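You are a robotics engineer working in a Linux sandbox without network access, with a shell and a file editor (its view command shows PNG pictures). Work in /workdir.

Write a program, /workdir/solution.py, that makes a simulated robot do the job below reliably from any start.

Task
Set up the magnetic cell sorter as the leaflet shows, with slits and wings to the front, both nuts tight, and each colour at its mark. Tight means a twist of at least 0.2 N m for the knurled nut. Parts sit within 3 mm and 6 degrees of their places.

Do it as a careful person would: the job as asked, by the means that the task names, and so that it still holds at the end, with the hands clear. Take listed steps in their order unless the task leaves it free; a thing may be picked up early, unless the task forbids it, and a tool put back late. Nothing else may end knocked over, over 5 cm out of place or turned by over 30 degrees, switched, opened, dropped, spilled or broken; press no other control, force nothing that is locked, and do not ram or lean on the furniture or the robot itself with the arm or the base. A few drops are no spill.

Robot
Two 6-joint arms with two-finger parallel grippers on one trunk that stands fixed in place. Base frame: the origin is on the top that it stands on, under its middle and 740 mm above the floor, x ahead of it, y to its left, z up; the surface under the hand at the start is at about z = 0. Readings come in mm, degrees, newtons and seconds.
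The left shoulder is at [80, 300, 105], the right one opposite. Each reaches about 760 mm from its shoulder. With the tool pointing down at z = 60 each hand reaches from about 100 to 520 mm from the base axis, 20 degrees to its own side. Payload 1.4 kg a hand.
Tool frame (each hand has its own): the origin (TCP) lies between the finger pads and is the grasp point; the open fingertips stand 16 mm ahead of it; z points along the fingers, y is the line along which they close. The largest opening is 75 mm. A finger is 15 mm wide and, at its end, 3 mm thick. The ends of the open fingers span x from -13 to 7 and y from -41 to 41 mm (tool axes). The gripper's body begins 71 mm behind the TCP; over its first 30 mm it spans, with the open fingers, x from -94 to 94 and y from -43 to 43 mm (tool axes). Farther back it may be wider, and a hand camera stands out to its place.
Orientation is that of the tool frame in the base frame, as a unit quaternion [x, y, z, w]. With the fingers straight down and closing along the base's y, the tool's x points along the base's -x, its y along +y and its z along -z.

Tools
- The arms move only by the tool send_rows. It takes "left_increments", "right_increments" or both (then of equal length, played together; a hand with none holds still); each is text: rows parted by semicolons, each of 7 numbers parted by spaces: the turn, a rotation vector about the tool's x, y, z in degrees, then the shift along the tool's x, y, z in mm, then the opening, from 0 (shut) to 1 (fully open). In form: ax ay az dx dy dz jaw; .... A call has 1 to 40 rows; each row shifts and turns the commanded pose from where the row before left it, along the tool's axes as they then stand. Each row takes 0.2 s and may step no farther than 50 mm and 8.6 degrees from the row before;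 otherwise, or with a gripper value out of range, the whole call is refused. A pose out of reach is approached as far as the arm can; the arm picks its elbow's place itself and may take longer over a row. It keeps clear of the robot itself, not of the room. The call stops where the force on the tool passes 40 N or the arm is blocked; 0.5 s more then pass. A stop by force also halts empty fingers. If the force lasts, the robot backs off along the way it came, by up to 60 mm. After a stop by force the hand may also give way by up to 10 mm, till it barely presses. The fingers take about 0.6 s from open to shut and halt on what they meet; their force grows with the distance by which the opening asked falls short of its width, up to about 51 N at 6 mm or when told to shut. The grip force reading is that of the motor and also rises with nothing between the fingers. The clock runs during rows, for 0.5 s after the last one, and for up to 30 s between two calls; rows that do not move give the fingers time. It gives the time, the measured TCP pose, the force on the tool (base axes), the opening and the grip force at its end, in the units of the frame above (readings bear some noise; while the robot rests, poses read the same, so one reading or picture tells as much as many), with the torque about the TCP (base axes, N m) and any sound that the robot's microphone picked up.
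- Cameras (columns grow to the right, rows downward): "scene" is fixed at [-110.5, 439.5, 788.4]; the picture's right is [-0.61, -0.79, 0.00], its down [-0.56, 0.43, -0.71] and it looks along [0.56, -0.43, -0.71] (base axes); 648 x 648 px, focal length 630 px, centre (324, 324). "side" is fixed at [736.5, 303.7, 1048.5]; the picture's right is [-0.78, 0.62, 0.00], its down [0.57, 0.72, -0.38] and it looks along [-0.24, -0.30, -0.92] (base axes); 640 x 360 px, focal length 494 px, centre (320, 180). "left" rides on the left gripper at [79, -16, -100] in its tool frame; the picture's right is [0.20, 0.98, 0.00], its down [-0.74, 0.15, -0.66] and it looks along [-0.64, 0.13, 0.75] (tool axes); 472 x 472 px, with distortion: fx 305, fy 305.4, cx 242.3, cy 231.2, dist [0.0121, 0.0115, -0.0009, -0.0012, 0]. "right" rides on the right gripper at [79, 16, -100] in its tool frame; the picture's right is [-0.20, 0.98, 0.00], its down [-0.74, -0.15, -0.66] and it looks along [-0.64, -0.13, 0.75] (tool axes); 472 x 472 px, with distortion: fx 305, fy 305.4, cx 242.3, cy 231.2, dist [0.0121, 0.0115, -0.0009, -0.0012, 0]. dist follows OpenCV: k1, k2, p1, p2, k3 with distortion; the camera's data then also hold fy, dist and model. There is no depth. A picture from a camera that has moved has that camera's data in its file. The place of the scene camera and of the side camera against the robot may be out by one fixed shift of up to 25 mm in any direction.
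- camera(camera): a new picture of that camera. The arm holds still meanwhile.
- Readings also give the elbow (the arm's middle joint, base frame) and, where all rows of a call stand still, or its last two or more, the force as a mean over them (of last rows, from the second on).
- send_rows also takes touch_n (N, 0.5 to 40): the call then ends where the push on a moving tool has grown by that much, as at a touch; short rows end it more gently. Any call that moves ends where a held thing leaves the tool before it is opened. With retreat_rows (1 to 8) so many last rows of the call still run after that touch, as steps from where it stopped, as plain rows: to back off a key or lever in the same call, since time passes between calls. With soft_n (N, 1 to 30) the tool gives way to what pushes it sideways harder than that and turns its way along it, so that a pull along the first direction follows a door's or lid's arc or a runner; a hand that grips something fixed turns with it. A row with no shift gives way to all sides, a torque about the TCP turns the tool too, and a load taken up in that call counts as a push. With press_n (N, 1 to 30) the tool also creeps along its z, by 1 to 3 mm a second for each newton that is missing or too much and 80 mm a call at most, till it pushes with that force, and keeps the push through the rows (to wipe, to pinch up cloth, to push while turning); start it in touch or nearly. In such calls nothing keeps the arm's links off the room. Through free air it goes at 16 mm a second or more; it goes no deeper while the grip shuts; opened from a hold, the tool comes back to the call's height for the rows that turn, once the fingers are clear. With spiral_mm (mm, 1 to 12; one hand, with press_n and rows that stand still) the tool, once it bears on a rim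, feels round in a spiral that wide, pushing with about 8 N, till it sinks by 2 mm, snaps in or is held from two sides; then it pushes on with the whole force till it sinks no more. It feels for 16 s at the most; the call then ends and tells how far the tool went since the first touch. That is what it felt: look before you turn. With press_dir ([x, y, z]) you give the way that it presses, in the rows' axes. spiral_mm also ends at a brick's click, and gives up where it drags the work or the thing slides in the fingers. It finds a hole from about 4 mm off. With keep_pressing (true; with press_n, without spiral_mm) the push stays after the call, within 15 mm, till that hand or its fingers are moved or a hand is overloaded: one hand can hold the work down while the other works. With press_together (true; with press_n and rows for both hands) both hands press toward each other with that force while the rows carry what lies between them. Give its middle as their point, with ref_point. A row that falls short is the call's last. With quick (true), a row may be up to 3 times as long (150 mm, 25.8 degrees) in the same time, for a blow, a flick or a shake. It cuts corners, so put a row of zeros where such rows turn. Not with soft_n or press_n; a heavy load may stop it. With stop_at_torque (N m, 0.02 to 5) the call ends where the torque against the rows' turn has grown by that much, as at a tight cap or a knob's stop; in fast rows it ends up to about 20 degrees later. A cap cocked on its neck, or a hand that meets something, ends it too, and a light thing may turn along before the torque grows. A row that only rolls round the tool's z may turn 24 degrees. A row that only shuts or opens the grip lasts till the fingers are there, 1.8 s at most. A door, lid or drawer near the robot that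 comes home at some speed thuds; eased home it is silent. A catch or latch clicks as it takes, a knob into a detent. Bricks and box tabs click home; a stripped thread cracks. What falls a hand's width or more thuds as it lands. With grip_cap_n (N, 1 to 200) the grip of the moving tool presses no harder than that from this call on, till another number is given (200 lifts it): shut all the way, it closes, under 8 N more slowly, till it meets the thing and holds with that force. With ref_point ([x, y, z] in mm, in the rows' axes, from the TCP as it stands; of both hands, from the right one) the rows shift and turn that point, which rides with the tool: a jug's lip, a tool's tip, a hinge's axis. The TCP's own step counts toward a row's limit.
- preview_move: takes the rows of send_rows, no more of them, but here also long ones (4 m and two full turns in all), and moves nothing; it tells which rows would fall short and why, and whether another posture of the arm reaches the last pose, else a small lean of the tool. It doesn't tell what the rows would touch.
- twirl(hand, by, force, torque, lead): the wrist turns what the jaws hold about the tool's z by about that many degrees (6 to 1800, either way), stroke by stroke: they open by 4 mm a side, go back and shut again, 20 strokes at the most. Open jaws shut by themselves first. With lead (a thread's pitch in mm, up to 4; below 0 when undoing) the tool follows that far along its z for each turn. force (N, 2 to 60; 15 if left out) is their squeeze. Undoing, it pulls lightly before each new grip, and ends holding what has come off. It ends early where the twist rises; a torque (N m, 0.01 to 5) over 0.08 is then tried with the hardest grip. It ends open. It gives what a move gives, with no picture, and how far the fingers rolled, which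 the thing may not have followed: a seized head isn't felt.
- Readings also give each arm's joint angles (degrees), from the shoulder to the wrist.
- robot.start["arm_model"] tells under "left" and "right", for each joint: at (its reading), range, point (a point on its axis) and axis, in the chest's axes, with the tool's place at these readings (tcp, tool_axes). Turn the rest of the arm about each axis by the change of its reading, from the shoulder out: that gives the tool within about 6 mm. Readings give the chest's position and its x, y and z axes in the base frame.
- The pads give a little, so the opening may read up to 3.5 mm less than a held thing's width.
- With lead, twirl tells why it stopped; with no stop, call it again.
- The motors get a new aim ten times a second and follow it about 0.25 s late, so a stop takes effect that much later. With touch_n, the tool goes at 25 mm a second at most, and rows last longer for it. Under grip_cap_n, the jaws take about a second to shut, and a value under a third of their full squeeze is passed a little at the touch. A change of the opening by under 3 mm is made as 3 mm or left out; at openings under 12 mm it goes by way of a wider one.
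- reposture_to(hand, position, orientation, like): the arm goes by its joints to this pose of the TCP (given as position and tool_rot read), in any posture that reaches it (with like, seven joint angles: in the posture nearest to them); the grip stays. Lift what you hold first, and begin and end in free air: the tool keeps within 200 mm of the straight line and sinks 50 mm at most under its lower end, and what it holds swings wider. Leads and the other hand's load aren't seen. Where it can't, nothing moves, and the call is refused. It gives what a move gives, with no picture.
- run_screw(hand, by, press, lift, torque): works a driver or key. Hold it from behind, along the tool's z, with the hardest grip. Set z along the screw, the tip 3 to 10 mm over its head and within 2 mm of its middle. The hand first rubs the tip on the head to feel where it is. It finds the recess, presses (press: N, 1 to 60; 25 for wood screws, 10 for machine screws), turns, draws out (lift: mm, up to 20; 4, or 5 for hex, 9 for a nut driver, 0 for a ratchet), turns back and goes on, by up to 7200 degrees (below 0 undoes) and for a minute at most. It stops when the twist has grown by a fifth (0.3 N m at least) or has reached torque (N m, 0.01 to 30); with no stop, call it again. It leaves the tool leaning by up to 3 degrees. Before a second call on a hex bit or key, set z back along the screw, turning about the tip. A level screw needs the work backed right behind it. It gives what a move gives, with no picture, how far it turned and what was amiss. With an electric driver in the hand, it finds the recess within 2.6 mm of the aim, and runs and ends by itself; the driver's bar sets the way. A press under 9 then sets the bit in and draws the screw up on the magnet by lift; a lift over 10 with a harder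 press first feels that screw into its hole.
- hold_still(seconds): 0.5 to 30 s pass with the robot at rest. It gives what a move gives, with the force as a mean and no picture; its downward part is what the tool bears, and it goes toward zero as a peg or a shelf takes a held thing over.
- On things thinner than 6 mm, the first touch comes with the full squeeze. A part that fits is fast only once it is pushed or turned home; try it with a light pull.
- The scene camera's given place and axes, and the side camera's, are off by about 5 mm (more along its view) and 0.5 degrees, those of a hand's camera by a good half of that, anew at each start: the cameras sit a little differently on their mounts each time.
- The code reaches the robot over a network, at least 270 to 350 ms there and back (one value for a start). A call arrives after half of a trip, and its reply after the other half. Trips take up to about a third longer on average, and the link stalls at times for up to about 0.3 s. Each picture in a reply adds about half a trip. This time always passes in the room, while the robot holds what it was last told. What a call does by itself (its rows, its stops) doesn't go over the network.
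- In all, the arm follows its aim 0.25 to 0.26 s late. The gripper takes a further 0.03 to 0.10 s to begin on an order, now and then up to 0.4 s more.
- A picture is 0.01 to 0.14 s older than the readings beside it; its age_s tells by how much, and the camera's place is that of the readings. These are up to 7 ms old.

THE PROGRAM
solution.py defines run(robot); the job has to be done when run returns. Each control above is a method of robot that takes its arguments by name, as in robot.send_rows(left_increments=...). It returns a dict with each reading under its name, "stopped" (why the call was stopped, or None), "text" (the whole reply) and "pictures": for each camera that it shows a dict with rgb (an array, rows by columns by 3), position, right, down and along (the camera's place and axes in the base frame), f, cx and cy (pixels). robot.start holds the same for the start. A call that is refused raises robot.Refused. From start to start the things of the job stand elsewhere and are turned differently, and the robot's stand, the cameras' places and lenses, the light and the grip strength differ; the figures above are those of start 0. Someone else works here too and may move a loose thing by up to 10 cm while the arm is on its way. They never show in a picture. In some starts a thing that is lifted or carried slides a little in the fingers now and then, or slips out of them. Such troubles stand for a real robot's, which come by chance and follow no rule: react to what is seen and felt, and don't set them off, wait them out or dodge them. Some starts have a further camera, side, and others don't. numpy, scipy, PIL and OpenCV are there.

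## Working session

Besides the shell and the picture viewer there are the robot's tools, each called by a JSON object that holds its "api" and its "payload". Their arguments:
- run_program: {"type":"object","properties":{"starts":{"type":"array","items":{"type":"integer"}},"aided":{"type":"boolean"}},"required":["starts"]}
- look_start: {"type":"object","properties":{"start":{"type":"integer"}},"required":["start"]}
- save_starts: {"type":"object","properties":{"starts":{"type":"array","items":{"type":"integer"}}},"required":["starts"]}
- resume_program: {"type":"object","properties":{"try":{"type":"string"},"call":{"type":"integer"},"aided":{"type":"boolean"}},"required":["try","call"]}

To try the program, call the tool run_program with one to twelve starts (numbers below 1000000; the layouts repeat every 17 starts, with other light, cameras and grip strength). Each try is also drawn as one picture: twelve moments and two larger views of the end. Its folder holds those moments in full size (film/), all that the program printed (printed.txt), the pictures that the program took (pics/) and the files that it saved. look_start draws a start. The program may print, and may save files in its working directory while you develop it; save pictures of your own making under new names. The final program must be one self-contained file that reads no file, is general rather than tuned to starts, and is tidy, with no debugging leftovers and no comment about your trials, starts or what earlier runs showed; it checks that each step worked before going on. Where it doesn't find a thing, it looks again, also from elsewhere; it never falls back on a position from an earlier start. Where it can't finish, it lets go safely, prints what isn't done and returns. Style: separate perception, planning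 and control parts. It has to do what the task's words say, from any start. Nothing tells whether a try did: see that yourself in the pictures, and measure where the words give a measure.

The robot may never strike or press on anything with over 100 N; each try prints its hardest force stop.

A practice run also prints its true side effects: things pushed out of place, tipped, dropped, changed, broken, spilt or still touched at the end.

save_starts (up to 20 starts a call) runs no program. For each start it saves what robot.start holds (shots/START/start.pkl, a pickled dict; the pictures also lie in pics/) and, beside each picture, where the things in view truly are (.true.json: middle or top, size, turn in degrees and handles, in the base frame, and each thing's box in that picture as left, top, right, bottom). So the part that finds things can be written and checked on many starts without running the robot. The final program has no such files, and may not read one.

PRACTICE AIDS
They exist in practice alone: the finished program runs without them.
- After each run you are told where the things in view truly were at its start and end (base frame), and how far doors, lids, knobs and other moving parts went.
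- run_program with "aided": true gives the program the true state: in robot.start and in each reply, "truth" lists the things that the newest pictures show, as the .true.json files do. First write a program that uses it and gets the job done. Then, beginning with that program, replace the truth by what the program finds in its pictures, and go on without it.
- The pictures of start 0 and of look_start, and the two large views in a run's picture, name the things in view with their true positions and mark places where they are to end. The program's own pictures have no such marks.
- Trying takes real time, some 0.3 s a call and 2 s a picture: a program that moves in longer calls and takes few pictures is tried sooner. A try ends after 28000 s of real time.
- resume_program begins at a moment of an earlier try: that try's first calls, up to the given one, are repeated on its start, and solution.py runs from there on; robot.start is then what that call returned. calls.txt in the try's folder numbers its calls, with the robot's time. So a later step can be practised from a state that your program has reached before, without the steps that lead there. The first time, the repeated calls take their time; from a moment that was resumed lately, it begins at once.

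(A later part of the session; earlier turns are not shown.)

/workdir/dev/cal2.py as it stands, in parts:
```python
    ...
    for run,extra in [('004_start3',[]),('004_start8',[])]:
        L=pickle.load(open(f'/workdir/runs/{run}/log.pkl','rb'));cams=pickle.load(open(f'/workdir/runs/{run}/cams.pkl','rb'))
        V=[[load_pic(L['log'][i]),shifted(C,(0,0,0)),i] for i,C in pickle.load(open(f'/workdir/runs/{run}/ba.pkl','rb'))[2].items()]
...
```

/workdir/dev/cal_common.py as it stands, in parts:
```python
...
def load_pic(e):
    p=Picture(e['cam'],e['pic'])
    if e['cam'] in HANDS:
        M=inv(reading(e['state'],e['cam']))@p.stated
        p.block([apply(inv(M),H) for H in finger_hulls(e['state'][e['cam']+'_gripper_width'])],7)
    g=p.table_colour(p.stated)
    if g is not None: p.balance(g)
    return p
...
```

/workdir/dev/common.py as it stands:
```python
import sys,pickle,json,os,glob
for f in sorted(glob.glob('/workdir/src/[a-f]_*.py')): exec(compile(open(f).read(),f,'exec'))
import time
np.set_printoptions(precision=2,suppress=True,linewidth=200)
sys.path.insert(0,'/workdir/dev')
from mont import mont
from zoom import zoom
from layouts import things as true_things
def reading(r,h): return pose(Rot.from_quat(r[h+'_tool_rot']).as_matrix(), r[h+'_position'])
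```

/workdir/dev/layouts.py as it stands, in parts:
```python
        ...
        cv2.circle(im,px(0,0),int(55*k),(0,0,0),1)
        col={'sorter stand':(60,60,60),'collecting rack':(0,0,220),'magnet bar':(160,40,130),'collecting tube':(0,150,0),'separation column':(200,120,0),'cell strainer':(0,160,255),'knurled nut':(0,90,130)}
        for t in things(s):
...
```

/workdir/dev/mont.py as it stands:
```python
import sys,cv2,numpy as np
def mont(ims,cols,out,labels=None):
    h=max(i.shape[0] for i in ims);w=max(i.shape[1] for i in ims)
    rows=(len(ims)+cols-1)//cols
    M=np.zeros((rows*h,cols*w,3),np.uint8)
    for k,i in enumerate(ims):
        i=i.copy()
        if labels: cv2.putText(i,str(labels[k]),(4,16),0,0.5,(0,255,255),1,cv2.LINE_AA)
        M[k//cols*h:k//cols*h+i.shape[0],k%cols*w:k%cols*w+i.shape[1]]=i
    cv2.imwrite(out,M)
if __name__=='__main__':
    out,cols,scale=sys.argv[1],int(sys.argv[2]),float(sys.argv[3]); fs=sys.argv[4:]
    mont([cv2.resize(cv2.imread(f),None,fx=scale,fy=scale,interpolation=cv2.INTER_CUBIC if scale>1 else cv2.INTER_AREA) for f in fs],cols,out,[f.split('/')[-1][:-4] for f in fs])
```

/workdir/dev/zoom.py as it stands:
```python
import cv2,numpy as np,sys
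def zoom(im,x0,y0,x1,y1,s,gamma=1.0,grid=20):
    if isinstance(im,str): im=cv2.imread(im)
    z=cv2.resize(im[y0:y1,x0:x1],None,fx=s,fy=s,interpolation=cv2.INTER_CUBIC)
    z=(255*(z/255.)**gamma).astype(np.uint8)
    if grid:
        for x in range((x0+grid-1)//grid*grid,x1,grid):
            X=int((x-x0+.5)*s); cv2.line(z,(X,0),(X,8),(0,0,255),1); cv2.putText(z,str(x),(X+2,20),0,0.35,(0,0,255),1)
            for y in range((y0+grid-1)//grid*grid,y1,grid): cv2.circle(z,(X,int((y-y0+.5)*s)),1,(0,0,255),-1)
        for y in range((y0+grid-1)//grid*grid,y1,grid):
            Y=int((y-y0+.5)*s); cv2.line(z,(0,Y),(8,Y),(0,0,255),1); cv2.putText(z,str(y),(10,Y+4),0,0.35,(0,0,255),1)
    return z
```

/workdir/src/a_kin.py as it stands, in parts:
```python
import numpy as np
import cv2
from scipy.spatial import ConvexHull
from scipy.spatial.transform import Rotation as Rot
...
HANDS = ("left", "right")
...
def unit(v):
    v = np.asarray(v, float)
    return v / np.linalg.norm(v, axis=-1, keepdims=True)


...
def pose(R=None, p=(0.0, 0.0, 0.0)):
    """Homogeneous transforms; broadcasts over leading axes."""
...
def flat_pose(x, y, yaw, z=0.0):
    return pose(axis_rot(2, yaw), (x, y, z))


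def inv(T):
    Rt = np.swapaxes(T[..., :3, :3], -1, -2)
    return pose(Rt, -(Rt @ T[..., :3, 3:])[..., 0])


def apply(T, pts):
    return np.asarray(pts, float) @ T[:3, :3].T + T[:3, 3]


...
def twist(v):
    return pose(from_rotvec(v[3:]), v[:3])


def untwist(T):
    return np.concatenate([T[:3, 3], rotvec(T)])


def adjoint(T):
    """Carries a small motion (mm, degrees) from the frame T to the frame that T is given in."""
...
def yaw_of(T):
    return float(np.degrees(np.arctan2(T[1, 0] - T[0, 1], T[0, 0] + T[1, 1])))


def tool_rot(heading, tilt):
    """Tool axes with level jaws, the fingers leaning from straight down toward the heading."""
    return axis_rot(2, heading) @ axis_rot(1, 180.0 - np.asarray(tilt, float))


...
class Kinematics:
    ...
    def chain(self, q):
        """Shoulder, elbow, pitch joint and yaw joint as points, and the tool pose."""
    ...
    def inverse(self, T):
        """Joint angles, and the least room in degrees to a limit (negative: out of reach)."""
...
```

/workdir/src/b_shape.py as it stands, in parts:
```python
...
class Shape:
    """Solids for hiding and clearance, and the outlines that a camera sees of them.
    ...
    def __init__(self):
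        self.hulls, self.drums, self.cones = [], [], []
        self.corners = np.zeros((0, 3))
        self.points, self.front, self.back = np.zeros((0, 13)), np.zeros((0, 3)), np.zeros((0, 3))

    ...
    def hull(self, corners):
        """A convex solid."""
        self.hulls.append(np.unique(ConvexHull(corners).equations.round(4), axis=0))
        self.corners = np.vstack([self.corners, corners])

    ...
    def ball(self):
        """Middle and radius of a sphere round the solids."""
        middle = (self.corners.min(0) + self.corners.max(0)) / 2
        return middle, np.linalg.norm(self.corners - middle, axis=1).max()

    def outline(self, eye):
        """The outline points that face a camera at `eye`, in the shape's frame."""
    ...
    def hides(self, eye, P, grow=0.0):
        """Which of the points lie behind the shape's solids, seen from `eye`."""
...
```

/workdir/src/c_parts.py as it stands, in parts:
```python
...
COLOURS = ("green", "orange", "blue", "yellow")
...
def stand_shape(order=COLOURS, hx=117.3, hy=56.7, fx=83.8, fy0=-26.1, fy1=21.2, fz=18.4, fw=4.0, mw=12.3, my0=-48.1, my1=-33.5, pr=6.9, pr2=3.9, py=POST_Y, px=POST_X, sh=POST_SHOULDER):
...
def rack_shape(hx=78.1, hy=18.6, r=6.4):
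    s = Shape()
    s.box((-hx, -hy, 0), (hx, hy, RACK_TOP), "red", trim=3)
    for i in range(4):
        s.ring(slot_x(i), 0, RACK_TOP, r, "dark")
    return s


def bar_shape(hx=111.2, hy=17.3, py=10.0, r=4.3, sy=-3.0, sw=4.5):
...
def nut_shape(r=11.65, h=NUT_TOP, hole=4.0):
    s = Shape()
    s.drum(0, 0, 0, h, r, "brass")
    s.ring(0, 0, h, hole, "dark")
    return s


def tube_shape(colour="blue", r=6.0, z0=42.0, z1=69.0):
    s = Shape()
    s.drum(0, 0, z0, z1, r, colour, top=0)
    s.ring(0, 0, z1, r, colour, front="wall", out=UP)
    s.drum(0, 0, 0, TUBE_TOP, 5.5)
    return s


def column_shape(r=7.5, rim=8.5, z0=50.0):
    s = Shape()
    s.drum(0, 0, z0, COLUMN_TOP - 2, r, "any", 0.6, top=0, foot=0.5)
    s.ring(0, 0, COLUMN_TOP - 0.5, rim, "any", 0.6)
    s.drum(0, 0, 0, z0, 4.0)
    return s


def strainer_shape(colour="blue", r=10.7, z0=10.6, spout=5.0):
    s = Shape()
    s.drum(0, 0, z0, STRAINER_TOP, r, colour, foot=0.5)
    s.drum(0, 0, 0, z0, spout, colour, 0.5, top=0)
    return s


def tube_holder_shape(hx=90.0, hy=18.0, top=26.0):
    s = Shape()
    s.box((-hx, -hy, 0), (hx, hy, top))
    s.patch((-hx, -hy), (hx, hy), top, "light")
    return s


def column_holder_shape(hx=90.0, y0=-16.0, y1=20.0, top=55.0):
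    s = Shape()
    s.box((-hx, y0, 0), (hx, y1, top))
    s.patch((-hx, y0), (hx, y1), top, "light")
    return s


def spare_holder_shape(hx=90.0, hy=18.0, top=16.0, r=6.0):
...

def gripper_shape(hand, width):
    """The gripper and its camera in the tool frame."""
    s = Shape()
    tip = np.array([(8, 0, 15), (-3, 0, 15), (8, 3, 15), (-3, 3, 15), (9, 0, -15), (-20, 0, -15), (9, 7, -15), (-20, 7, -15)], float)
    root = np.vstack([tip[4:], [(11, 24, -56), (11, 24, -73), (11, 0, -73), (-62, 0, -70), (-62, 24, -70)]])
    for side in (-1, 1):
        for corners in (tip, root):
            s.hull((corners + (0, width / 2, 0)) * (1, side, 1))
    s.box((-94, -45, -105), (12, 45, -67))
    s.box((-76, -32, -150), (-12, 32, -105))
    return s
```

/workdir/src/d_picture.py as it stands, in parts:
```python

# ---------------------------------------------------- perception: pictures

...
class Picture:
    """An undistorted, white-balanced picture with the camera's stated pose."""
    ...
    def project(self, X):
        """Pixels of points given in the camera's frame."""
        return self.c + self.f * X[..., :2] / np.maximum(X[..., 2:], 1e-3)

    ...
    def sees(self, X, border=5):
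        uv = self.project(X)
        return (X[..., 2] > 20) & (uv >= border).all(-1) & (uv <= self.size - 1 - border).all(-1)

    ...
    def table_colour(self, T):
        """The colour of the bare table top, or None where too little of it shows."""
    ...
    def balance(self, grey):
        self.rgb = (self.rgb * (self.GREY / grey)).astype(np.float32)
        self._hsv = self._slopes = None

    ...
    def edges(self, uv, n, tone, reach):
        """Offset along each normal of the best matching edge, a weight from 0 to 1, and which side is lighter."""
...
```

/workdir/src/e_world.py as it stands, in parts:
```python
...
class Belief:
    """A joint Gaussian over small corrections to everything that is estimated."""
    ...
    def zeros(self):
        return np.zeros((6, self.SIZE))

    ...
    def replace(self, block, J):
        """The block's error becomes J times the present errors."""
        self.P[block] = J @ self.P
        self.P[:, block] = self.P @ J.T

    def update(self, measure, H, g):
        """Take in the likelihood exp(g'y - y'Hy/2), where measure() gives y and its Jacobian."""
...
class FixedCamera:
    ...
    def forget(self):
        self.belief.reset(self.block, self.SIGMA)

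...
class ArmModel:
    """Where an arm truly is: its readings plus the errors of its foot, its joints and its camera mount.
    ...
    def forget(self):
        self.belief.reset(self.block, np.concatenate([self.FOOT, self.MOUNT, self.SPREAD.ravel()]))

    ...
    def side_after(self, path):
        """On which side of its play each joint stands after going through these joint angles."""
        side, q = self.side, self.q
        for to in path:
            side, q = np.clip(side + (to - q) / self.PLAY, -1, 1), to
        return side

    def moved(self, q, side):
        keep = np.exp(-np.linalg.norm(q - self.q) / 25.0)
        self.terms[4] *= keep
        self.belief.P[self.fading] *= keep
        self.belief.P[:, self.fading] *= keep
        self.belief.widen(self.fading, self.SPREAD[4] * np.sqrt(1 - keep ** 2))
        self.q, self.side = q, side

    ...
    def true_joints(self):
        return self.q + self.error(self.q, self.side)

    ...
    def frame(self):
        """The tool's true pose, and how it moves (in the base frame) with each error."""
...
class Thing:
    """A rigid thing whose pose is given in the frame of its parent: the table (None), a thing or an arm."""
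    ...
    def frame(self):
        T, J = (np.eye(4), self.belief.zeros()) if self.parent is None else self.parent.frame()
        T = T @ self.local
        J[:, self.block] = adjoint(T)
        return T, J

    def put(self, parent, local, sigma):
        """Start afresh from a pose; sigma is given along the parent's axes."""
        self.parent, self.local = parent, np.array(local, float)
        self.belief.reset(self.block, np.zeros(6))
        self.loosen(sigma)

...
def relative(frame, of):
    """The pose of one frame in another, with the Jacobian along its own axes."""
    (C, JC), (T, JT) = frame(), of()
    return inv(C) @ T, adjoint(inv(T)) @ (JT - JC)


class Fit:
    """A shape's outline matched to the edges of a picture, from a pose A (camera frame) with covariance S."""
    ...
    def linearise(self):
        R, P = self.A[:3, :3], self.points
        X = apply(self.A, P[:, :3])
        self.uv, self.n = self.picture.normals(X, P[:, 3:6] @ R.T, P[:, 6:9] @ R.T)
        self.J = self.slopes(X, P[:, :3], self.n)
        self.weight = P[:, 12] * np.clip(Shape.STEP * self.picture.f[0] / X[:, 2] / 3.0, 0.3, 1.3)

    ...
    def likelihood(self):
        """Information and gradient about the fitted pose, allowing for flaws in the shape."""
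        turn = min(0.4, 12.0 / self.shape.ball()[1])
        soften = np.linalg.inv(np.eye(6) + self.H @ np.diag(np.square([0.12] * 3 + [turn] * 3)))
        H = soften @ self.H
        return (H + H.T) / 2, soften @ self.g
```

```bash
cd /workdir; cat >> src/e_world.py <<'E'


class View:
    """A picture, and how the arms stood when it was taken."""

    def __init__(self, picture, arms):
        self.picture, self.name = picture, picture.name
        self.stance = {hand: (arm.q, arm.side, arm.width, arm.load) for hand, arm in arms.items()}
        self.T = picture.stated


class World:
    """The estimate of the arms, the cameras and the things on the table."""

    def __init__(self, start):
        self.belief = belief = Belief()
        pictures = {name: Picture(name, data) for name, data in start["pictures"].items()}
        self.arms = {hand: ArmModel(belief, hand, read_pose(start, hand), pictures[hand].stated) for hand in HANDS}
        self.cameras = {name: self.arms.get(name) or FixedCamera(belief, p.stated) for name, p in pictures.items()}
        self.greys = {}
        self.stand, self.rack = Thing(belief, "stand", stand_shape()), Thing(belief, "rack", rack_shape())
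        self.bar = Thing(belief, "bar", bar_shape())
        self.nuts = [Thing(belief, "nut", nut_shape()) for _ in range(2)]
        self.tubes = [Thing(belief, "tube", tube_shape(c), c) for c in COLOURS]
        self.columns = [Thing(belief, "column", column_shape()) for _ in range(4)]
        self.strainers = [Thing(belief, "strainer", strainer_shape(c), c) for c in COLOURS]
        self.tube_holder = Thing(belief, "tube holder", tube_holder_shape())
        self.column_holder = Thing(belief, "column holder", column_holder_shape())
        self.spare_holder = Thing(belief, "spare holder", spare_holder_shape())
        self.things = [self.stand, self.bar, self.rack, self.column_holder, self.tube_holder, self.spare_holder,
                       *self.tubes, *self.strainers, *self.nuts, *self.columns]

    def known(self):
        return [t for t in self.things if t.known]

    def view(self, name, data):
        picture = Picture(name, data)
        if name in self.arms:
            arm = self.arms[name]
            arm.moved(arm.kin.inverse(picture.stated @ inv(arm.stated_mount))[0], arm.side)
        view = View(picture, self.arms)
        view.T = self.cameras[name].camera()[0]
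        grey = picture.table_colour(view.T)
        if grey is not None:
            self.greys[name] = grey
        picture.balance(self.greys.get(name, np.full(3, Picture.GREY)))
        return view

    def recall(self, view):
        """Put the arms' models back to how they stood for a view."""
        for hand, (q, side, width, load) in view.stance.items():
            arm = self.arms[hand]
            arm.moved(q, side)
            arm.width, arm.load = width, load
        view.T = self.cameras[view.name].camera()[0]

    def screens(self, view):
        """Everything that can hide something in a view: (thing, shape, pose in the camera's frame)."""
        back = inv(view.T)
        found = [(t, t.shape, back @ t.pose()) for t in self.known()]
        for hand, arm in self.arms.items():
            found.append((arm, gripper_shape(hand, round(arm.width)), back @ arm.pose()))
            if hand != view.name:
                found.append((arm, limb_shape(arm.kin, arm.true_joints()), back @ arm.foot))
        return [(owner, shape, inv(A), apply(A, shape.ball()[0]), shape.ball()[1]) for owner, shape, A in found]

    @staticmethod
    def clear(picture, screens, X, but=None):
        """Which points (camera frame) lie in the picture with nothing in front of them."""
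        ok = picture.sees(X)
        rays, depth = unit(X), np.linalg.norm(X, axis=1)
        for owner, shape, back, middle, radius in screens:
            along = rays @ middle
            near = ok & (middle @ middle - along ** 2 < (radius + 3) ** 2) & (along - radius < depth)
            if owner is not but and near.any():
                ok[near] = ~shape.hides(back[:3, 3], apply(back, X[near]), 1.0)
        return ok

    def fit(self, view, thing, screens, guess=None, sigma=None):
        """Match a thing where it is believed to be, or else at a guessed pose in the base frame."""
        camera = self.cameras[view.name].camera
        if guess is None:
            A, J = relative(camera, thing.frame)
            S = J @ self.belief.P @ J.T
        else:
            A, J = relative(camera, lambda: (guess, self.belief.zeros()))
            turn = adjoint(pose(guess[:3, :3].T))
            S = J @ self.belief.P @ J.T + turn @ np.diag(np.square(sigma, dtype=float)) @ turn.T

        def shown(A, P):
            return self.clear(view.picture, screens, apply(A, P), thing) & ~thing.shape.hides(inv(A)[:3, 3], P, -0.4)

        return Fit(view.picture, thing.shape, A, 2.0 * S, shown)

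    def accept(self, view, thing, fit):
        camera = self.cameras[view.name].camera

        def measure():
            A, J = relative(camera, thing.frame)
            return untwist(inv(fit.A) @ A), J

        self.belief.update(measure, *fit.likelihood())
        view.T = camera()[0]
E
python3 - <<'E'
s=open('/workdir/src/a_kin.py').read()
s=s.replace('''def tool_rot(''','''def read_pose(reply, hand):
    return pose(Rot.from_quat(reply[hand + "_tool_rot"]).as_matrix(), reply[hand + "_position"])


def tool_rot(''')
s=s.replace("import numpy as np\nimport cv2\n","from functools import lru_cache\n\nimport cv2\nimport numpy as np\n")
open('/workdir/src/a_kin.py','w').write(s)
s=open('/workdir/src/c_parts.py').read()
s=s.replace("def gripper_shape(","@lru_cache(maxsize=None)\ndef gripper_shape(")
s+='''

def limb_shape(kin, q):
    """The arm from its foot to the wrist, generously."""
    shoulder, elbow, pitch, yaw, T = kin.chain(q)
    joints = [kin.root * (1, 1, 0), shoulder, elbow, pitch, yaw, apply(T, (-kin.CRANK, 0, -130))]
    ball = 48.0 * unit([(x, y, z) for x in (-1, 0, 1) for y in (-1, 0, 1) for z in (-1, 0, 1) if (x + y + z) % 2])
    s = Shape()
    for a, b in zip(joints, joints[1:]):
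        s.hull(np.vstack([a + ball, b + ball]))
    return s
'''
open('/workdir/src/c_parts.py','w').write(s)
s=open('/workdir/src/b_shape.py').read()
s=s.replace('''        middle = (self.corners.min(0) + self.corners.max(0)) / 2
        return middle, np.linalg.norm(self.corners - middle, axis=1).max()
''','''        if self._ball is None:
            middle = (self.corners.min(0) + self.corners.max(0)) / 2
            self._ball = middle, np.linalg.norm(self.corners - middle, axis=1).max()
        return self._ball
''').replace("        self.corners = np.zeros((0, 3))\n","        self.corners, self._ball = np.zeros((0, 3)), None\n")
open('/workdir/src/b_shape.py','w').write(s)
E
cat >> dev/common.py <<'E'
FLAT=lambda s,a:(s,s,0.1,0.05,0.05,a)
def load_run(run):
    """world + views replayed from a Dev log"""
    L=pickle.load(open(f'/workdir/runs/{run}/log.pkl','rb'))
    if isinstance(L,list) or 'start' not in L:
        L=dict(L) if isinstance(L,dict) else dict(log=L); L['start']=pickle.load(open(f"/workdir/shots/{run.split('start')[1]}/start.pkl",'rb'))
    w=World(L['start']);V=[w.view(n,d) for n,d in L['start']['pictures'].items()];k=0
    for e in L['log']:
        for h,T,r in (L['moves'][k:e['nmove']] if 'nmove' in e else [(h,None,e['state']) for h in HANDS]):
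            a=w.arms[h];q=a.kin.inverse(read_pose(r,h))[0];a.moved(q,a.side_after([q]));a.width=r[h+'_gripper_width']
        k=e.get('nmove',0);V.append(w.view(e['cam'],e['pic']))
    return w,V
def truth_init(w,s,sig=0.6):
    T=json.load(open(glob.glob(f'/workdir/shots/{s}/pics/*scene.true.json')[0]))['things']
    pool={'sorter stand':[w.stand],'collecting rack':[w.rack],'magnet bar':[w.bar],'collecting tube':list(w.tubes),'separation column':list(w.columns),'cell strainer':list(w.strainers),'knurled nut':list(w.nuts)}
    for t in T:
        o=pool[t['name']].pop(0)
        if t['tilt']: continue
        P=flat_pose(*t['centre'][:2],t['yaw'],t['foot_top_z'][0])
        if o.kind=='column': P=P@pose(p=(0,5,0))
        o.put(None,P,(sig,sig,0.3 if o.kind in('tube','column') else .05,.05,.05,.4))
    c=np.array([t.pose()[:3,3] for t in w.tubes]).mean(0);w.tube_holder.put(None,flat_pose(*c[:2],yaw_of(w.tubes[0].pose())),FLAT(.6,.4))
    c=np.array([t.pose()[:3,3] for t in w.columns]).mean(0);w.column_holder.put(None,flat_pose(*c[:2],yaw_of(w.columns[0].pose())),FLAT(.6,.4))
def draw(w,v,s=2,crop=None,gamma=0.8,things=None,flip=False):
    w.recall(v);p=v.picture;im=np.clip(p.rgb[...,::-1],0,255).astype(np.uint8)
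    x0,y0,x1,y1=crop or (0,0,*p.size);z=zoom(im,x0,y0,x1,y1,s,gamma,0);sc=w.screens(v)
    for t in things or w.known():
        A=inv(v.T)@t.pose();eye=inv(A)[:3,3];P=t.shape.outline(eye)[:,:3];X=apply(A,P)
        if not len(P): continue
        ok=w.clear(p,sc,X,t)&~t.shape.hides(eye,P,-.4)
        for u in p.project(X[ok]): cv2.circle(z,tuple(((u-(x0,y0)+.5)*s*16-8).astype(int)),12,(255,255,0) if t.kind!='column' else (255,0,255),-1,cv2.LINE_AA,4)
    return z[::-1,::-1].copy() if flip else z
E
cat > dev/t1.py <<'E'
exec(open('/workdir/dev/common.py').read())
run=sys.argv[1];w,V=load_run(run);truth_init(w,run.split('start')[1])
t0=time.time()
for rep in range(2):
  for c in w.cameras.values(): c.forget()
  for i,v in enumerate(V):
    w.recall(v);out=[]
    for t in [w.stand,w.bar,w.rack]+w.tubes+w.strainers+w.nuts[:1]:
        if not t.known: continue
        f=w.fit(v,t,w.screens(v))
        if f.count>(25 if t.shape.ball()[1]>60 else 6):
            ok=f.quality>.5 and f.surprise<20 and (rep or t.shape.ball()[1]>60)
            out.append('%s%s q%.2f s%.0f'%('' if ok else '!',t.kind[:3],f.quality,f.surprise))
            if ok: w.accept(v,t,f)
    if i<14: print(i,v.name,' | '.join(out))
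print(time.time()-t0,len(V))
for h,a in w.arms.items(): print(h,untwist(inv(a.stated_mount)@a.mount),'\n',a.terms)
E
OMP_NUM_THREADS=1 python3 dev/t1.py 007_start3 | cut -c1-210
```

```text
0 scene sta q0.95 s1 | bar q0.83 s1 | rac q1.00 s3 | !tub q0.82 s1 | !tub q0.85 s0 | !tub q0.78 s4 | !tub q0.83 s1 | !str q0.93 s1 | !str q0.98 s1 | !str q0.84 s2 | !str q1.00 s1 | !nut q0.85 s0
1 right !str q0.81 s1
2 left rac q1.00 s2 | !str q1.00 s5
3 side sta q0.97 s2 | bar q0.71 s2 | rac q0.76 s2 | !tub q0.70 s0 | !tub q0.87 s0 | !tub q0.62 s4 | !tub q0.81 s0 | !str q1.00 s1 | !str q1.00 s0 | !str q1.00 s3 | !str q1.00 s0 | !nut q1.00 s1
4 scene sta q0.94 s1 | bar q0.83 s0 | rac q1.00 s1 | !tub q0.80 s1 | !tub q0.85 s0 | !tub q0.75 s3 | !tub q0.83 s1 | !str q0.93 s1 | !str q0.98 s0 | !str q0.84 s3 | !str q1.00 s1 | !nut q0.91 s1
5 side sta q0.96 s1 | bar q0.71 s0 | rac q1.00 s2 | !tub q0.66 s0 | !tub q0.86 s0 | !tub q0.73 s4 | !tub q0.84 s0 | !str q1.00 s2 | !str q1.00 s0 | !str q1.00 s3 | !str q1.00 s0 | !nut q1.00 s1
6 left sta q0.95 s1 | bar q0.98 s6 | !tub q0.78 s3 | !tub q0.88 s2 | !tub q0.52 s1 | !tub q0.85 s3 | !str q1.00 s3 | !str q1.00 s3 | !str q1.00 s1 | !nut q0.63 s0
7 left sta q0.96 s2 | bar q0.98 s2 | rac q0.99 s4 | !tub q0.46 s1 | !tub q0.90 s2 | !tub q0.45 s6 | !tub q0.95 s3 | !str q1.00 s1 | !str q0.80 s2 | !str q1.00 s1 | !nut q0.77 s1
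8 left sta q0.93 s3 | bar q1.00 s3 | !tub q0.41 s1 | !tub q0.70 s1 | !str q1.00 s1 | !nut q0.94 s1
9 left sta q0.90 s2 | !str q1.00 s2 | !str q1.00 s1 | !str q1.00 s0
10 left sta q0.93 s2 | rac q0.98 s1 | !tub q0.77 s4 | !tub q0.85 s3 | !tub q0.87 s3 | !str q0.91 s0 | !str q0.99 s2 | !nut q0.75 s0
11 left sta q0.91 s2 | bar q0.76 s2 | rac q1.00 s1 | !str q0.97 s1 | !str q0.95 s3 | !str q1.00 s1
12 left sta q0.94 s1 | !tub q0.69 s3 | !tub q0.89 s3 | !tub q0.57 s3 | !tub q0.93 s3 | !str q0.98 s3 | !str q0.97 s1 | !str q1.00 s1 | !nut q0.69 s0
13 right sta q0.96 s3 | bar q0.79 s2 | !tub q1.00 s0 | !str q0.97 s1 | !str q1.00 s0 | !nut q0.70 s0
0 scene sta q0.95 s0 | bar q0.82 s2 | rac q1.00 s1 | tub q0.81 s1 | tub q0.87 s0 | tub q0.78 s3 | tub q0.83 s1 | str q0.92 s1 | str q0.98 s0 | str q0.84 s1 | str q1.00 s0 | nut q0.85 s0
1 right str q0.76 s0
2 left rac q1.00 s0 | str q1.00 s5
3 side sta q0.97 s2 | bar q0.71 s1 | rac q0.75 s2 | tub q0.70 s0 | tub q0.87 s0 | tub q0.63 s2 | tub q0.80 s0 | str q1.00 s0 | str q1.00 s0 | str q1.00 s1 | str q1.00 s0 | nut q1.00 s0
4 scene sta q0.95 s1 | bar q0.83 s0 | rac q1.00 s0 | tub q0.81 s0 | tub q0.85 s0 | tub q0.80 s0 | tub q0.83 s0 | str q0.94 s0 | str q0.98 s0 | str q0.84 s0 | str q1.00 s0 | nut q0.86 s0
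5 side sta q0.96 s1 | bar q0.71 s0 | rac q1.00 s2 | tub q0.63 s0 | tub q0.85 s0 | tub q0.72 s1 | tub q0.81 s0 | str q1.00 s0 | str q1.00 s0 | str q1.00 s0 | str q1.00 s0 | nut q1.00 s0
6 left sta q0.95 s1 | bar q0.98 s3 | rac q0.88 s1 | tub q0.78 s7 | tub q0.88 s1 | tub q0.54 s6 | tub q0.89 s0 | str q1.00 s0 | str q1.00 s0 | str q1.00 s0 | nut q0.63 s1
7 left sta q0.96 s3 | bar q0.98 s2 | rac q1.00 s6 | !tub q0.47 s1 | tub q0.90 s1 | !tub q0.49 s14 | tub q0.95 s1 | str q1.00 s0 | str q0.81 s0 | str q1.00 s0 | nut q0.77 s2
8 left sta q0.93 s1 | bar q1.00 s1 | !tub q0.38 s1 | tub q0.71 s1 | str q1.00 s0 | nut q0.98 s1
9 left sta q0.91 s1 | str q1.00 s0 | str q1.00 s0
10 left sta q0.93 s4 | rac q0.99 s1 | tub q0.76 s2 | tub q0.85 s1 | tub q0.87 s0 | str q0.92 s2 | str q0.99 s0 | nut q0.73 s0
11 left sta q0.90 s2 | bar q0.75 s1 | rac q1.00 s1 | str q0.96 s0 | str q0.95 s1 | str q1.00 s0
12 left sta q0.94 s0 | tub q0.70 s1 | tub q0.89 s1 | tub q0.58 s8 | tub q0.93 s1 | str q0.98 s0 | str q0.97 s0 | str q1.00 s1 | nut q0.69 s0
13 right sta q0.96 s0 | bar q0.79 s2 | tub q1.00 s0 | str q0.97 s0 | str q1.00 s0 | nut q0.72 s0
2.8768422603607178 20
left [-1.55 -0.15  4.72  0.43 -0.02  0.1 ] 
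 [[ 0.08  0.68 -1.29  1.72  0.38  1.15]
 [ 0.    0.6  -0.19 -0.04 -0.12 -0.  ]
 [ 0.    0.01  0.14  0.23  0.59  0.  ]
 [-0.08 -0.08 -0.01 -0.03 -0.05  0.01]
 [-0.    0.    0.    0.   -0.    0.  ]]
right [ 0.97  0.7   1.46  0.32 -0.02 -0.23] 
 [[-0.03  0.21 -2.29 -0.55 -0.72 -3.51]
 [ 0.01  0.32 -0.15 -0.06 -0.22 -0.04]
 [ 0.    0.04  0.33  0.22  0.76  0.  ]
 [-0.06 -0.07 -0.03 -0.05 -0.04 -0.03]
 [ 0.01  0.01  0.02 -0.01 -0.03 -0.04]]
```

```bash
cd /workdir; cat >> dev/common.py <<'E'
def calibrated(run,reps=3):
    w,V=load_run(run);truth_init(w,run.split('start')[1])
    for rep in range(reps):
        for c in w.cameras.values(): c.forget()
        for v in V:
            w.recall(v)
            for t in [w.stand,w.bar,w.rack]+w.strainers+w.nuts[:1]+w.tubes:
                if not t.known: continue
                f=w.fit(v,t,w.screens(v));big=t.shape.ball()[1]>60
                if f.count>(25 if big else 6) and f.quality>.6 and f.surprise<20 and (rep or big): w.accept(v,t,f)
            v.final=v.T
    return w,V
E
OMP_NUM_THREADS=1 python3 - <<'E'
exec(open('/workdir/dev/common.py').read())
w,V=calibrated('005_start8')
w2,V2=calibrated('003_start3')
ims=[draw(w,V[4+14],2,(0,0,472,300),flip=True),draw(w2,V2[4+5],2,(0,0,472,300),flip=True)]
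mont(ims,1,'/workdir/v/a.png')
E
```

```text
Traceback (most recent call last):
  File "<stdin>", line 3, in <module>
  File "<string>", line 43, in calibrated
  File "<string>", line 18, in load_run
TypeError: tuple indices must be integers or slices, not str
```

View /workdir/v/a.png

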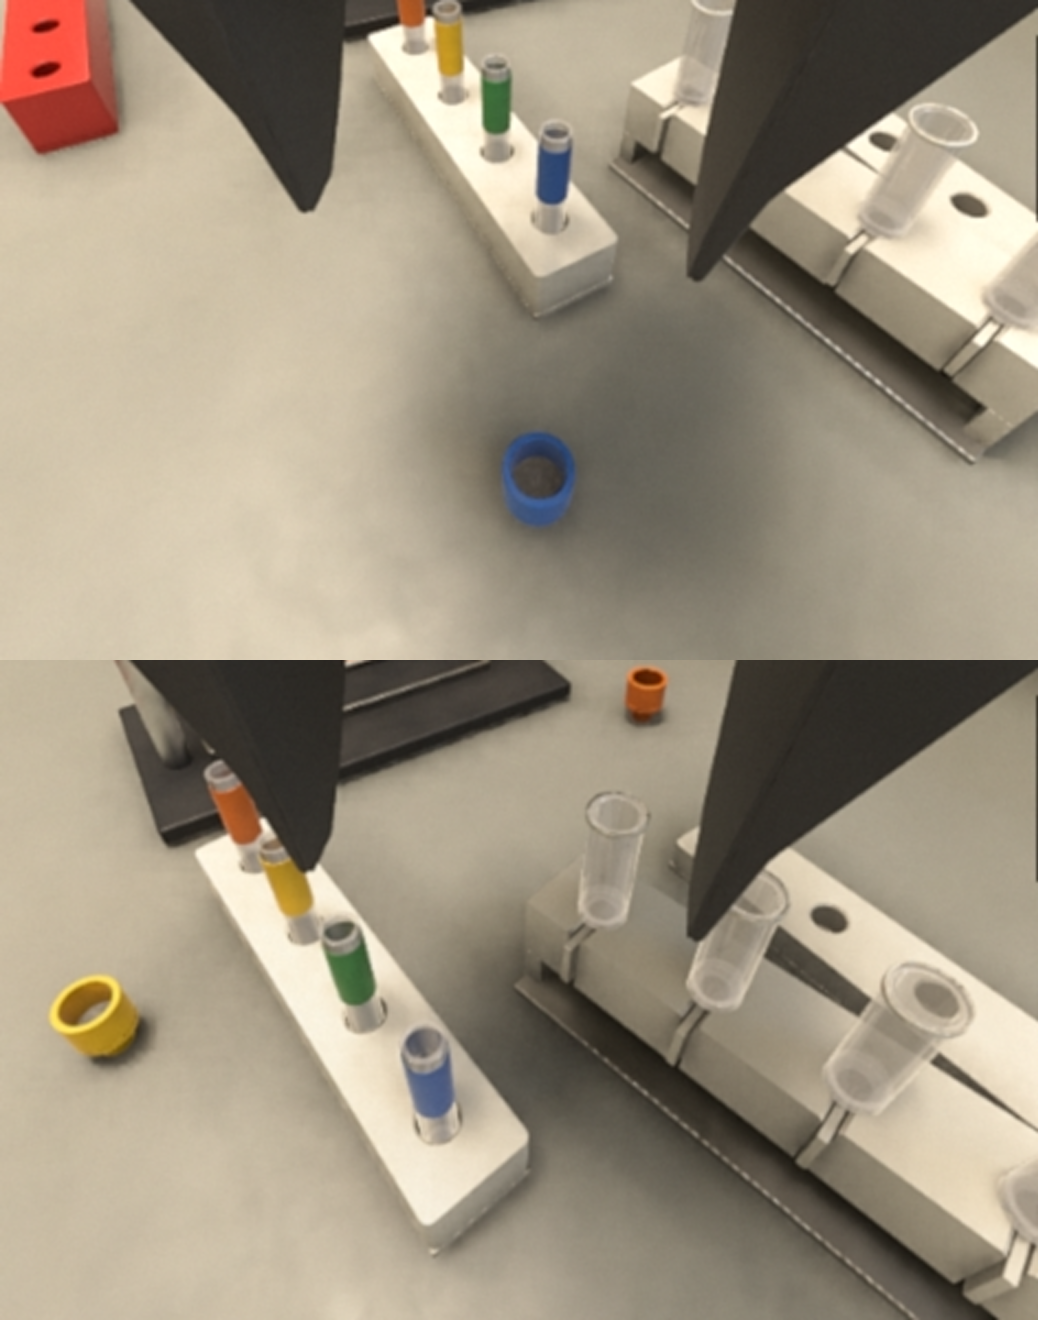

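```bash
cd /workdir; OMP_NUM_THREADS=1 python3 - <<'E'
exec(open('/workdir/dev/common.py').read())
w,V=calibrated('005_start8')
w2,V2=calibrated('007_start3')
ims=[draw(w,V[4+14],2,(0,0,472,260),flip=True),draw(w2,V2[6],4,(130,0,366,130),flip=True)]
mont(ims,1,'/workdir/v/a.png')
E
```

```text
(no output)
```

View /workdir/v/a.png

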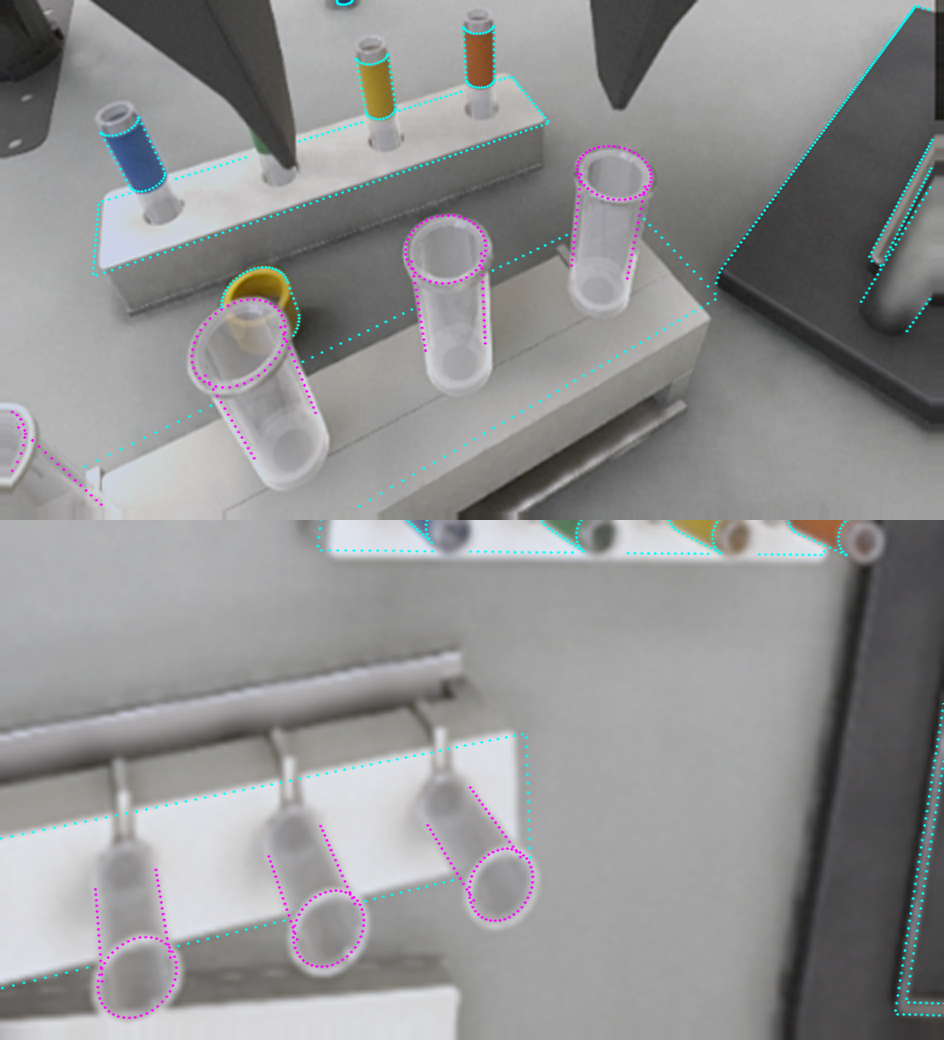

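```bash
cd /workdir; cat > dev/cache.py <<'E'
exec(open('/workdir/dev/common.py').read())
os.makedirs('/workdir/dev/cache',exist_ok=True)
for run in sys.argv[1:]:
    w,V=calibrated(run)
    for v in V: v.picture._slopes=v.picture._hsv=None; v.picture.rgb=v.picture.rgb.astype(np.float16)
    pickle.dump((w,V),open(f'/workdir/dev/cache/{run}.pkl','wb'))
    print(run,*[untwist(inv(a.stated_mount)@a.mount) for a in w.arms.values()])
E
cat > dev/dims.py <<'E'
exec(open('/workdir/dev/common.py').read())
import inspect
def cached(run):
    w,V=pickle.load(open(f'/workdir/dev/cache/{run}.pkl','rb'))
    return w,V
def samples(runs,pick,maxd=600,builder=None):
    S=[]
    for run in runs:
        w,V=cached(run)
        for v in V:
            if v.name not in HANDS: continue
            w.recall(v);v.T=v.final;sc=w.screens(v)
            for k,t in enumerate(pick(w)):
                if not t.known: continue
                X=apply(inv(v.T)@t.pose(),t.shape.ball()[0])
                if np.linalg.norm(X)<maxd and v.picture.sees(X,-60):
                    S.append(dict(p=v.picture,C=v.T,id=(run,k),T=t.pose(),sc=[s for s in sc if s[0] is not t and not(t.kind=='column' and getattr(s[0],'kind','')=='column holder')],col=t.colour if t.kind in('tube','strainer') else None))
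    return S
def fitdims(builder,free,S,init={},reaches=(5,4,3,2,2),dof=(0,1,5),sig=(.7,.7,.5)):
    D={k:v.default for k,v in inspect.signature(builder).parameters.items() if k in free};D.update(init)
    ids=sorted({s['id'] for s in S});corr={i:np.zeros(6) for i in ids};n=len(free)+2;m=len(dof)
    for reach in reaches:
        H=np.zeros((n+m*len(ids),)*2);g=np.zeros(len(H));rs=[];sh={};tot=0
        for s in S:
            c=s['col']
            if c not in sh:
                kw=dict(colour=c) if c else {}
                sh[c]=[builder(**{**D,**kw})]+[builder(**{**D,**kw,k:D[k]+1e-4}) for k in free]
            A=inv(s['C'])@s['T']@twist(corr[s['id']]);eye=inv(A)[:3,3];p=s['p']
            O=[x.outline(eye) for x in sh[c]]
            if any(len(o)!=len(O[0]) for o in O) or not len(O[0]): continue
            ok=World.clear(p,s['sc'],apply(A,O[0][:,:3]))&~sh[c][0].hides(eye,O[0][:,:3],-.4)
            if ok.sum()<8: continue
            f=Fit.__new__(Fit);f.picture=p;f.A=A;f.points=O[0][ok];f.linearise()
            old=p.rgb;p.rgb=old.astype(np.float32);off,cl,li=p.edges(f.uv,f.n,f.points[:,9:12],reach);p.rgb=old
            Jd=[((p.project(apply(A,o[ok,:3]))-f.uv)*f.n).sum(1)/1e-4 for o in O[1:]]
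            J=np.column_stack(Jd+[li,0*li,f.J[:,dof]]);wt=f.weight*cl/(1+(off/(.3*reach))**2)/.45**2
            k=n+m*ids.index(s['id']);ix=np.r_[:n,k:k+m]
            H[np.ix_(ix,ix)]+=J.T@(J*wt[:,None]);g[ix]+=J.T@(wt*off);rs.append(np.c_[off,f.weight*cl]);tot+=f.weight.sum()
        pr=np.r_[np.full(n,1/3.**2),np.tile(1/np.square(sig),len(ids))]*20
        cur=np.r_[np.zeros(n),np.concatenate([corr[i][list(dof)] for i in ids])]
        x=np.linalg.solve(H+np.diag(pr),g-pr*cur)
        for j,k in enumerate(free): D[k]+=x[j]
        for j,i in enumerate(ids): corr[i][list(dof)]+=x[n+m*j:n+m*j+m]
        r=np.vstack(rs);inl=abs(r[:,0])<1
    print(builder.__name__,{k:round(float(v),2) for k,v in D.items()},'light %.2f'%x[n-2],'q %.2f rms %.2f'%(r[inl,1].sum()/tot,np.sqrt(np.average(r[inl,0]**2,weights=r[inl,1]))),'n',len(rs),'corr',np.mean(list(corr.values()),0)[list(dof)],np.std(list(corr.values()),0)[list(dof)])
    return D
R7=[f'007_start{s}' for s in (0,1,2,3,4,5,6,7,8,9,10,13)]
E
export OMP_NUM_THREADS=1; python3 dev/cache.py 007_start{0,1,2,3,4,5} 004_start3 > /tmp/a.txt & python3 dev/cache.py 007_start{6,7,8,9,10,13} 005_start8 004_start8; wait; cat /tmp/a.txt
python3 - <<'E'
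exec(open('/workdir/dev/dims.py').read())
R=R7[1:9]+['005_start8']
fitdims(tube_holder_shape,['hx','hy','top'],samples(R,lambda w:[w.tube_holder]),dict(hx=88,top=25))
fitdims(column_holder_shape,['hx','y0','y1','top'],samples(R,lambda w:[w.column_holder]),dict(hx=88,top=47))
fitdims(column_shape,['r','rim','z0'],samples(R,lambda w:w.columns,400),dict(z0=43),reaches=(3,2,2),dof=(0,1),sig=(.7,.7))
fitdims(tube_shape,['r','z0','z1'],samples(R,lambda w:w.tubes,400),reaches=(3,2,2),dof=(0,1),sig=(.7,.7))
fitdims(strainer_shape,['r','z0','spout'],samples(R,lambda w:w.strainers,450),reaches=(3,2,2),dof=(0,1),sig=(.7,.7))
E
```

```text
007_start6 [-3.57 -0.28  3.11 -0.02 -0.49 -0.02] [ 1.51 -0.05 -4.16  0.    0.04 -0.07]
007_start7 [ 0.75  0.36 -0.19 -0.17 -0.01 -0.04] [-0.79  1.41  4.06  0.09  0.06  0.02]
007_start8 [ 0.29  1.91 -1.84  0.31  0.09 -0.  ] [-0.92  0.05 -2.74  0.4   0.13  0.25]
007_start9 [ 0.29  1.44 -3.3   0.36 -0.04  0.02] [-0.56  3.17  4.03  0.39 -0.16  0.1 ]
007_start10 [-1.24 -1.03 -3.    0.22 -0.3  -0.11] [ 1.73  2.46  1.23  0.24  0.11 -0.06]
007_start13 [-1.61 -0.16  1.17  0.12 -0.06  0.04] [-1.21 -0.92  1.5   0.1   0.17  0.35]
005_start8 [ 0.04 -0.89 -0.64 -0.45  0.11  0.01] [-0.1  -0.   -3.1  -0.08  0.09  0.09]
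004_start8 [-0.09  0.71 -0.83  0.21  0.12  0.14] [-1.27  0.23 -6.21  0.28  0.15  0.31]
007_start0 [-0.97  3.4   4.89  0.27  0.06  0.14] [ 1.01  1.89 -1.98  0.23  0.06 -0.06]
007_start1 [ 2.07 -2.67 -2.66  0.02  0.01 -0.08] [-1.22  1.66 -3.52  0.11 -0.01  0.13]
007_start2 [ 0.77 -1.81 -6.74  0.36  0.12 -0.06] [-0.12  0.35 -2.31  0.17 -0.01  0.02]
007_start3 [-1.57 -0.29  4.92  0.45 -0.01  0.1 ] [ 1.1   0.64  1.94  0.39 -0.05 -0.25]
007_start4 [-0.95 -0.71  3.02  0.37 -0.13 -0.11] [ 1.73  0.24 -1.44  0.19  0.17 -0.01]
007_start5 [ 1.73 -0.61  3.5   0.36  0.3   0.1 ] [-2.13  2.07  5.14 -0.03 -0.26  0.17]
004_start3 [-1.57 -0.08  3.91  0.34  0.05  0.19] [ 0.85  0.93 -1.18  0.09 -0.04 -0.22]
tube_holder_shape {'hx': 87.6, 'hy': 18.66, 'top': 29.12} light 0.26 q 1.00 rms 0.34 n 99 corr [0.   0.07 0.11] [0.19 0.15 0.2 ]
column_holder_shape {'hx': 88.0, 'y0': -14.57, 'y1': 21.31, 'top': 49.23} light 0.11 q 0.94 rms 0.29 n 104 corr [ 0.05  0.   -0.11] [0.16 0.22 0.33]
column_shape {'r': 7.74, 'rim': 8.68, 'z0': 42.08} light 0.49 q 0.61 rms 0.60 n 76 corr [0.01 0.06] [0.17 0.15]
tube_shape {'r': 5.81, 'z0': 41.59, 'z1': 69.31} light -0.13 q 0.80 rms 0.40 n 61 corr [-0.01  0.03] [0.09 0.07]
strainer_shape {'r': 10.97, 'z0': 11.37, 'spout': 5.09} light 0.18 q 0.97 rms 0.32 n 95 corr [-0.   -0.02] [0.12 0.1 ]
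```

```bash
cd /workdir; OMP_NUM_THREADS=1 python3 - <<'E'
exec(open('/workdir/dev/dims.py').read())
w,V=cached('007_start9')
ims=[]
for i,crop in ((6,(0,150,236,380)),(6,(236,150,472,380)),(9,(130,150,366,380))):
    v=V[i];w.recall(v);a=w.arms[v.name];print(v.name,a.width)
    z=zoom(np.clip(v.picture.rgb[...,::-1],0,255).astype(np.uint8),*crop,3,0.55,0)
    for s in(-1,1):
      for line in ([(-3,0,15),(-20,0,-15),(-62,0,-70)],[(8,3,15),(9,7,-15),(11,24,-56)],[(8,0,15),(9,0,-15),(11,0,-73)]):
        P=(np.array(line,float)+(0,a.width/2,0))*(1,s,1);u=(v.picture.project(apply(inv(a.mount),P))-crop[:2]+.5)*3-.5
        cv2.polylines(z,[(u*16).astype(np.int32)],False,(0,255,255),1,cv2.LINE_AA,4)
    ims.append(z)
mont(ims,2,'/workdir/v/a.png')
E
```

```text
left 75.0
left 75.0
left 12.0
```

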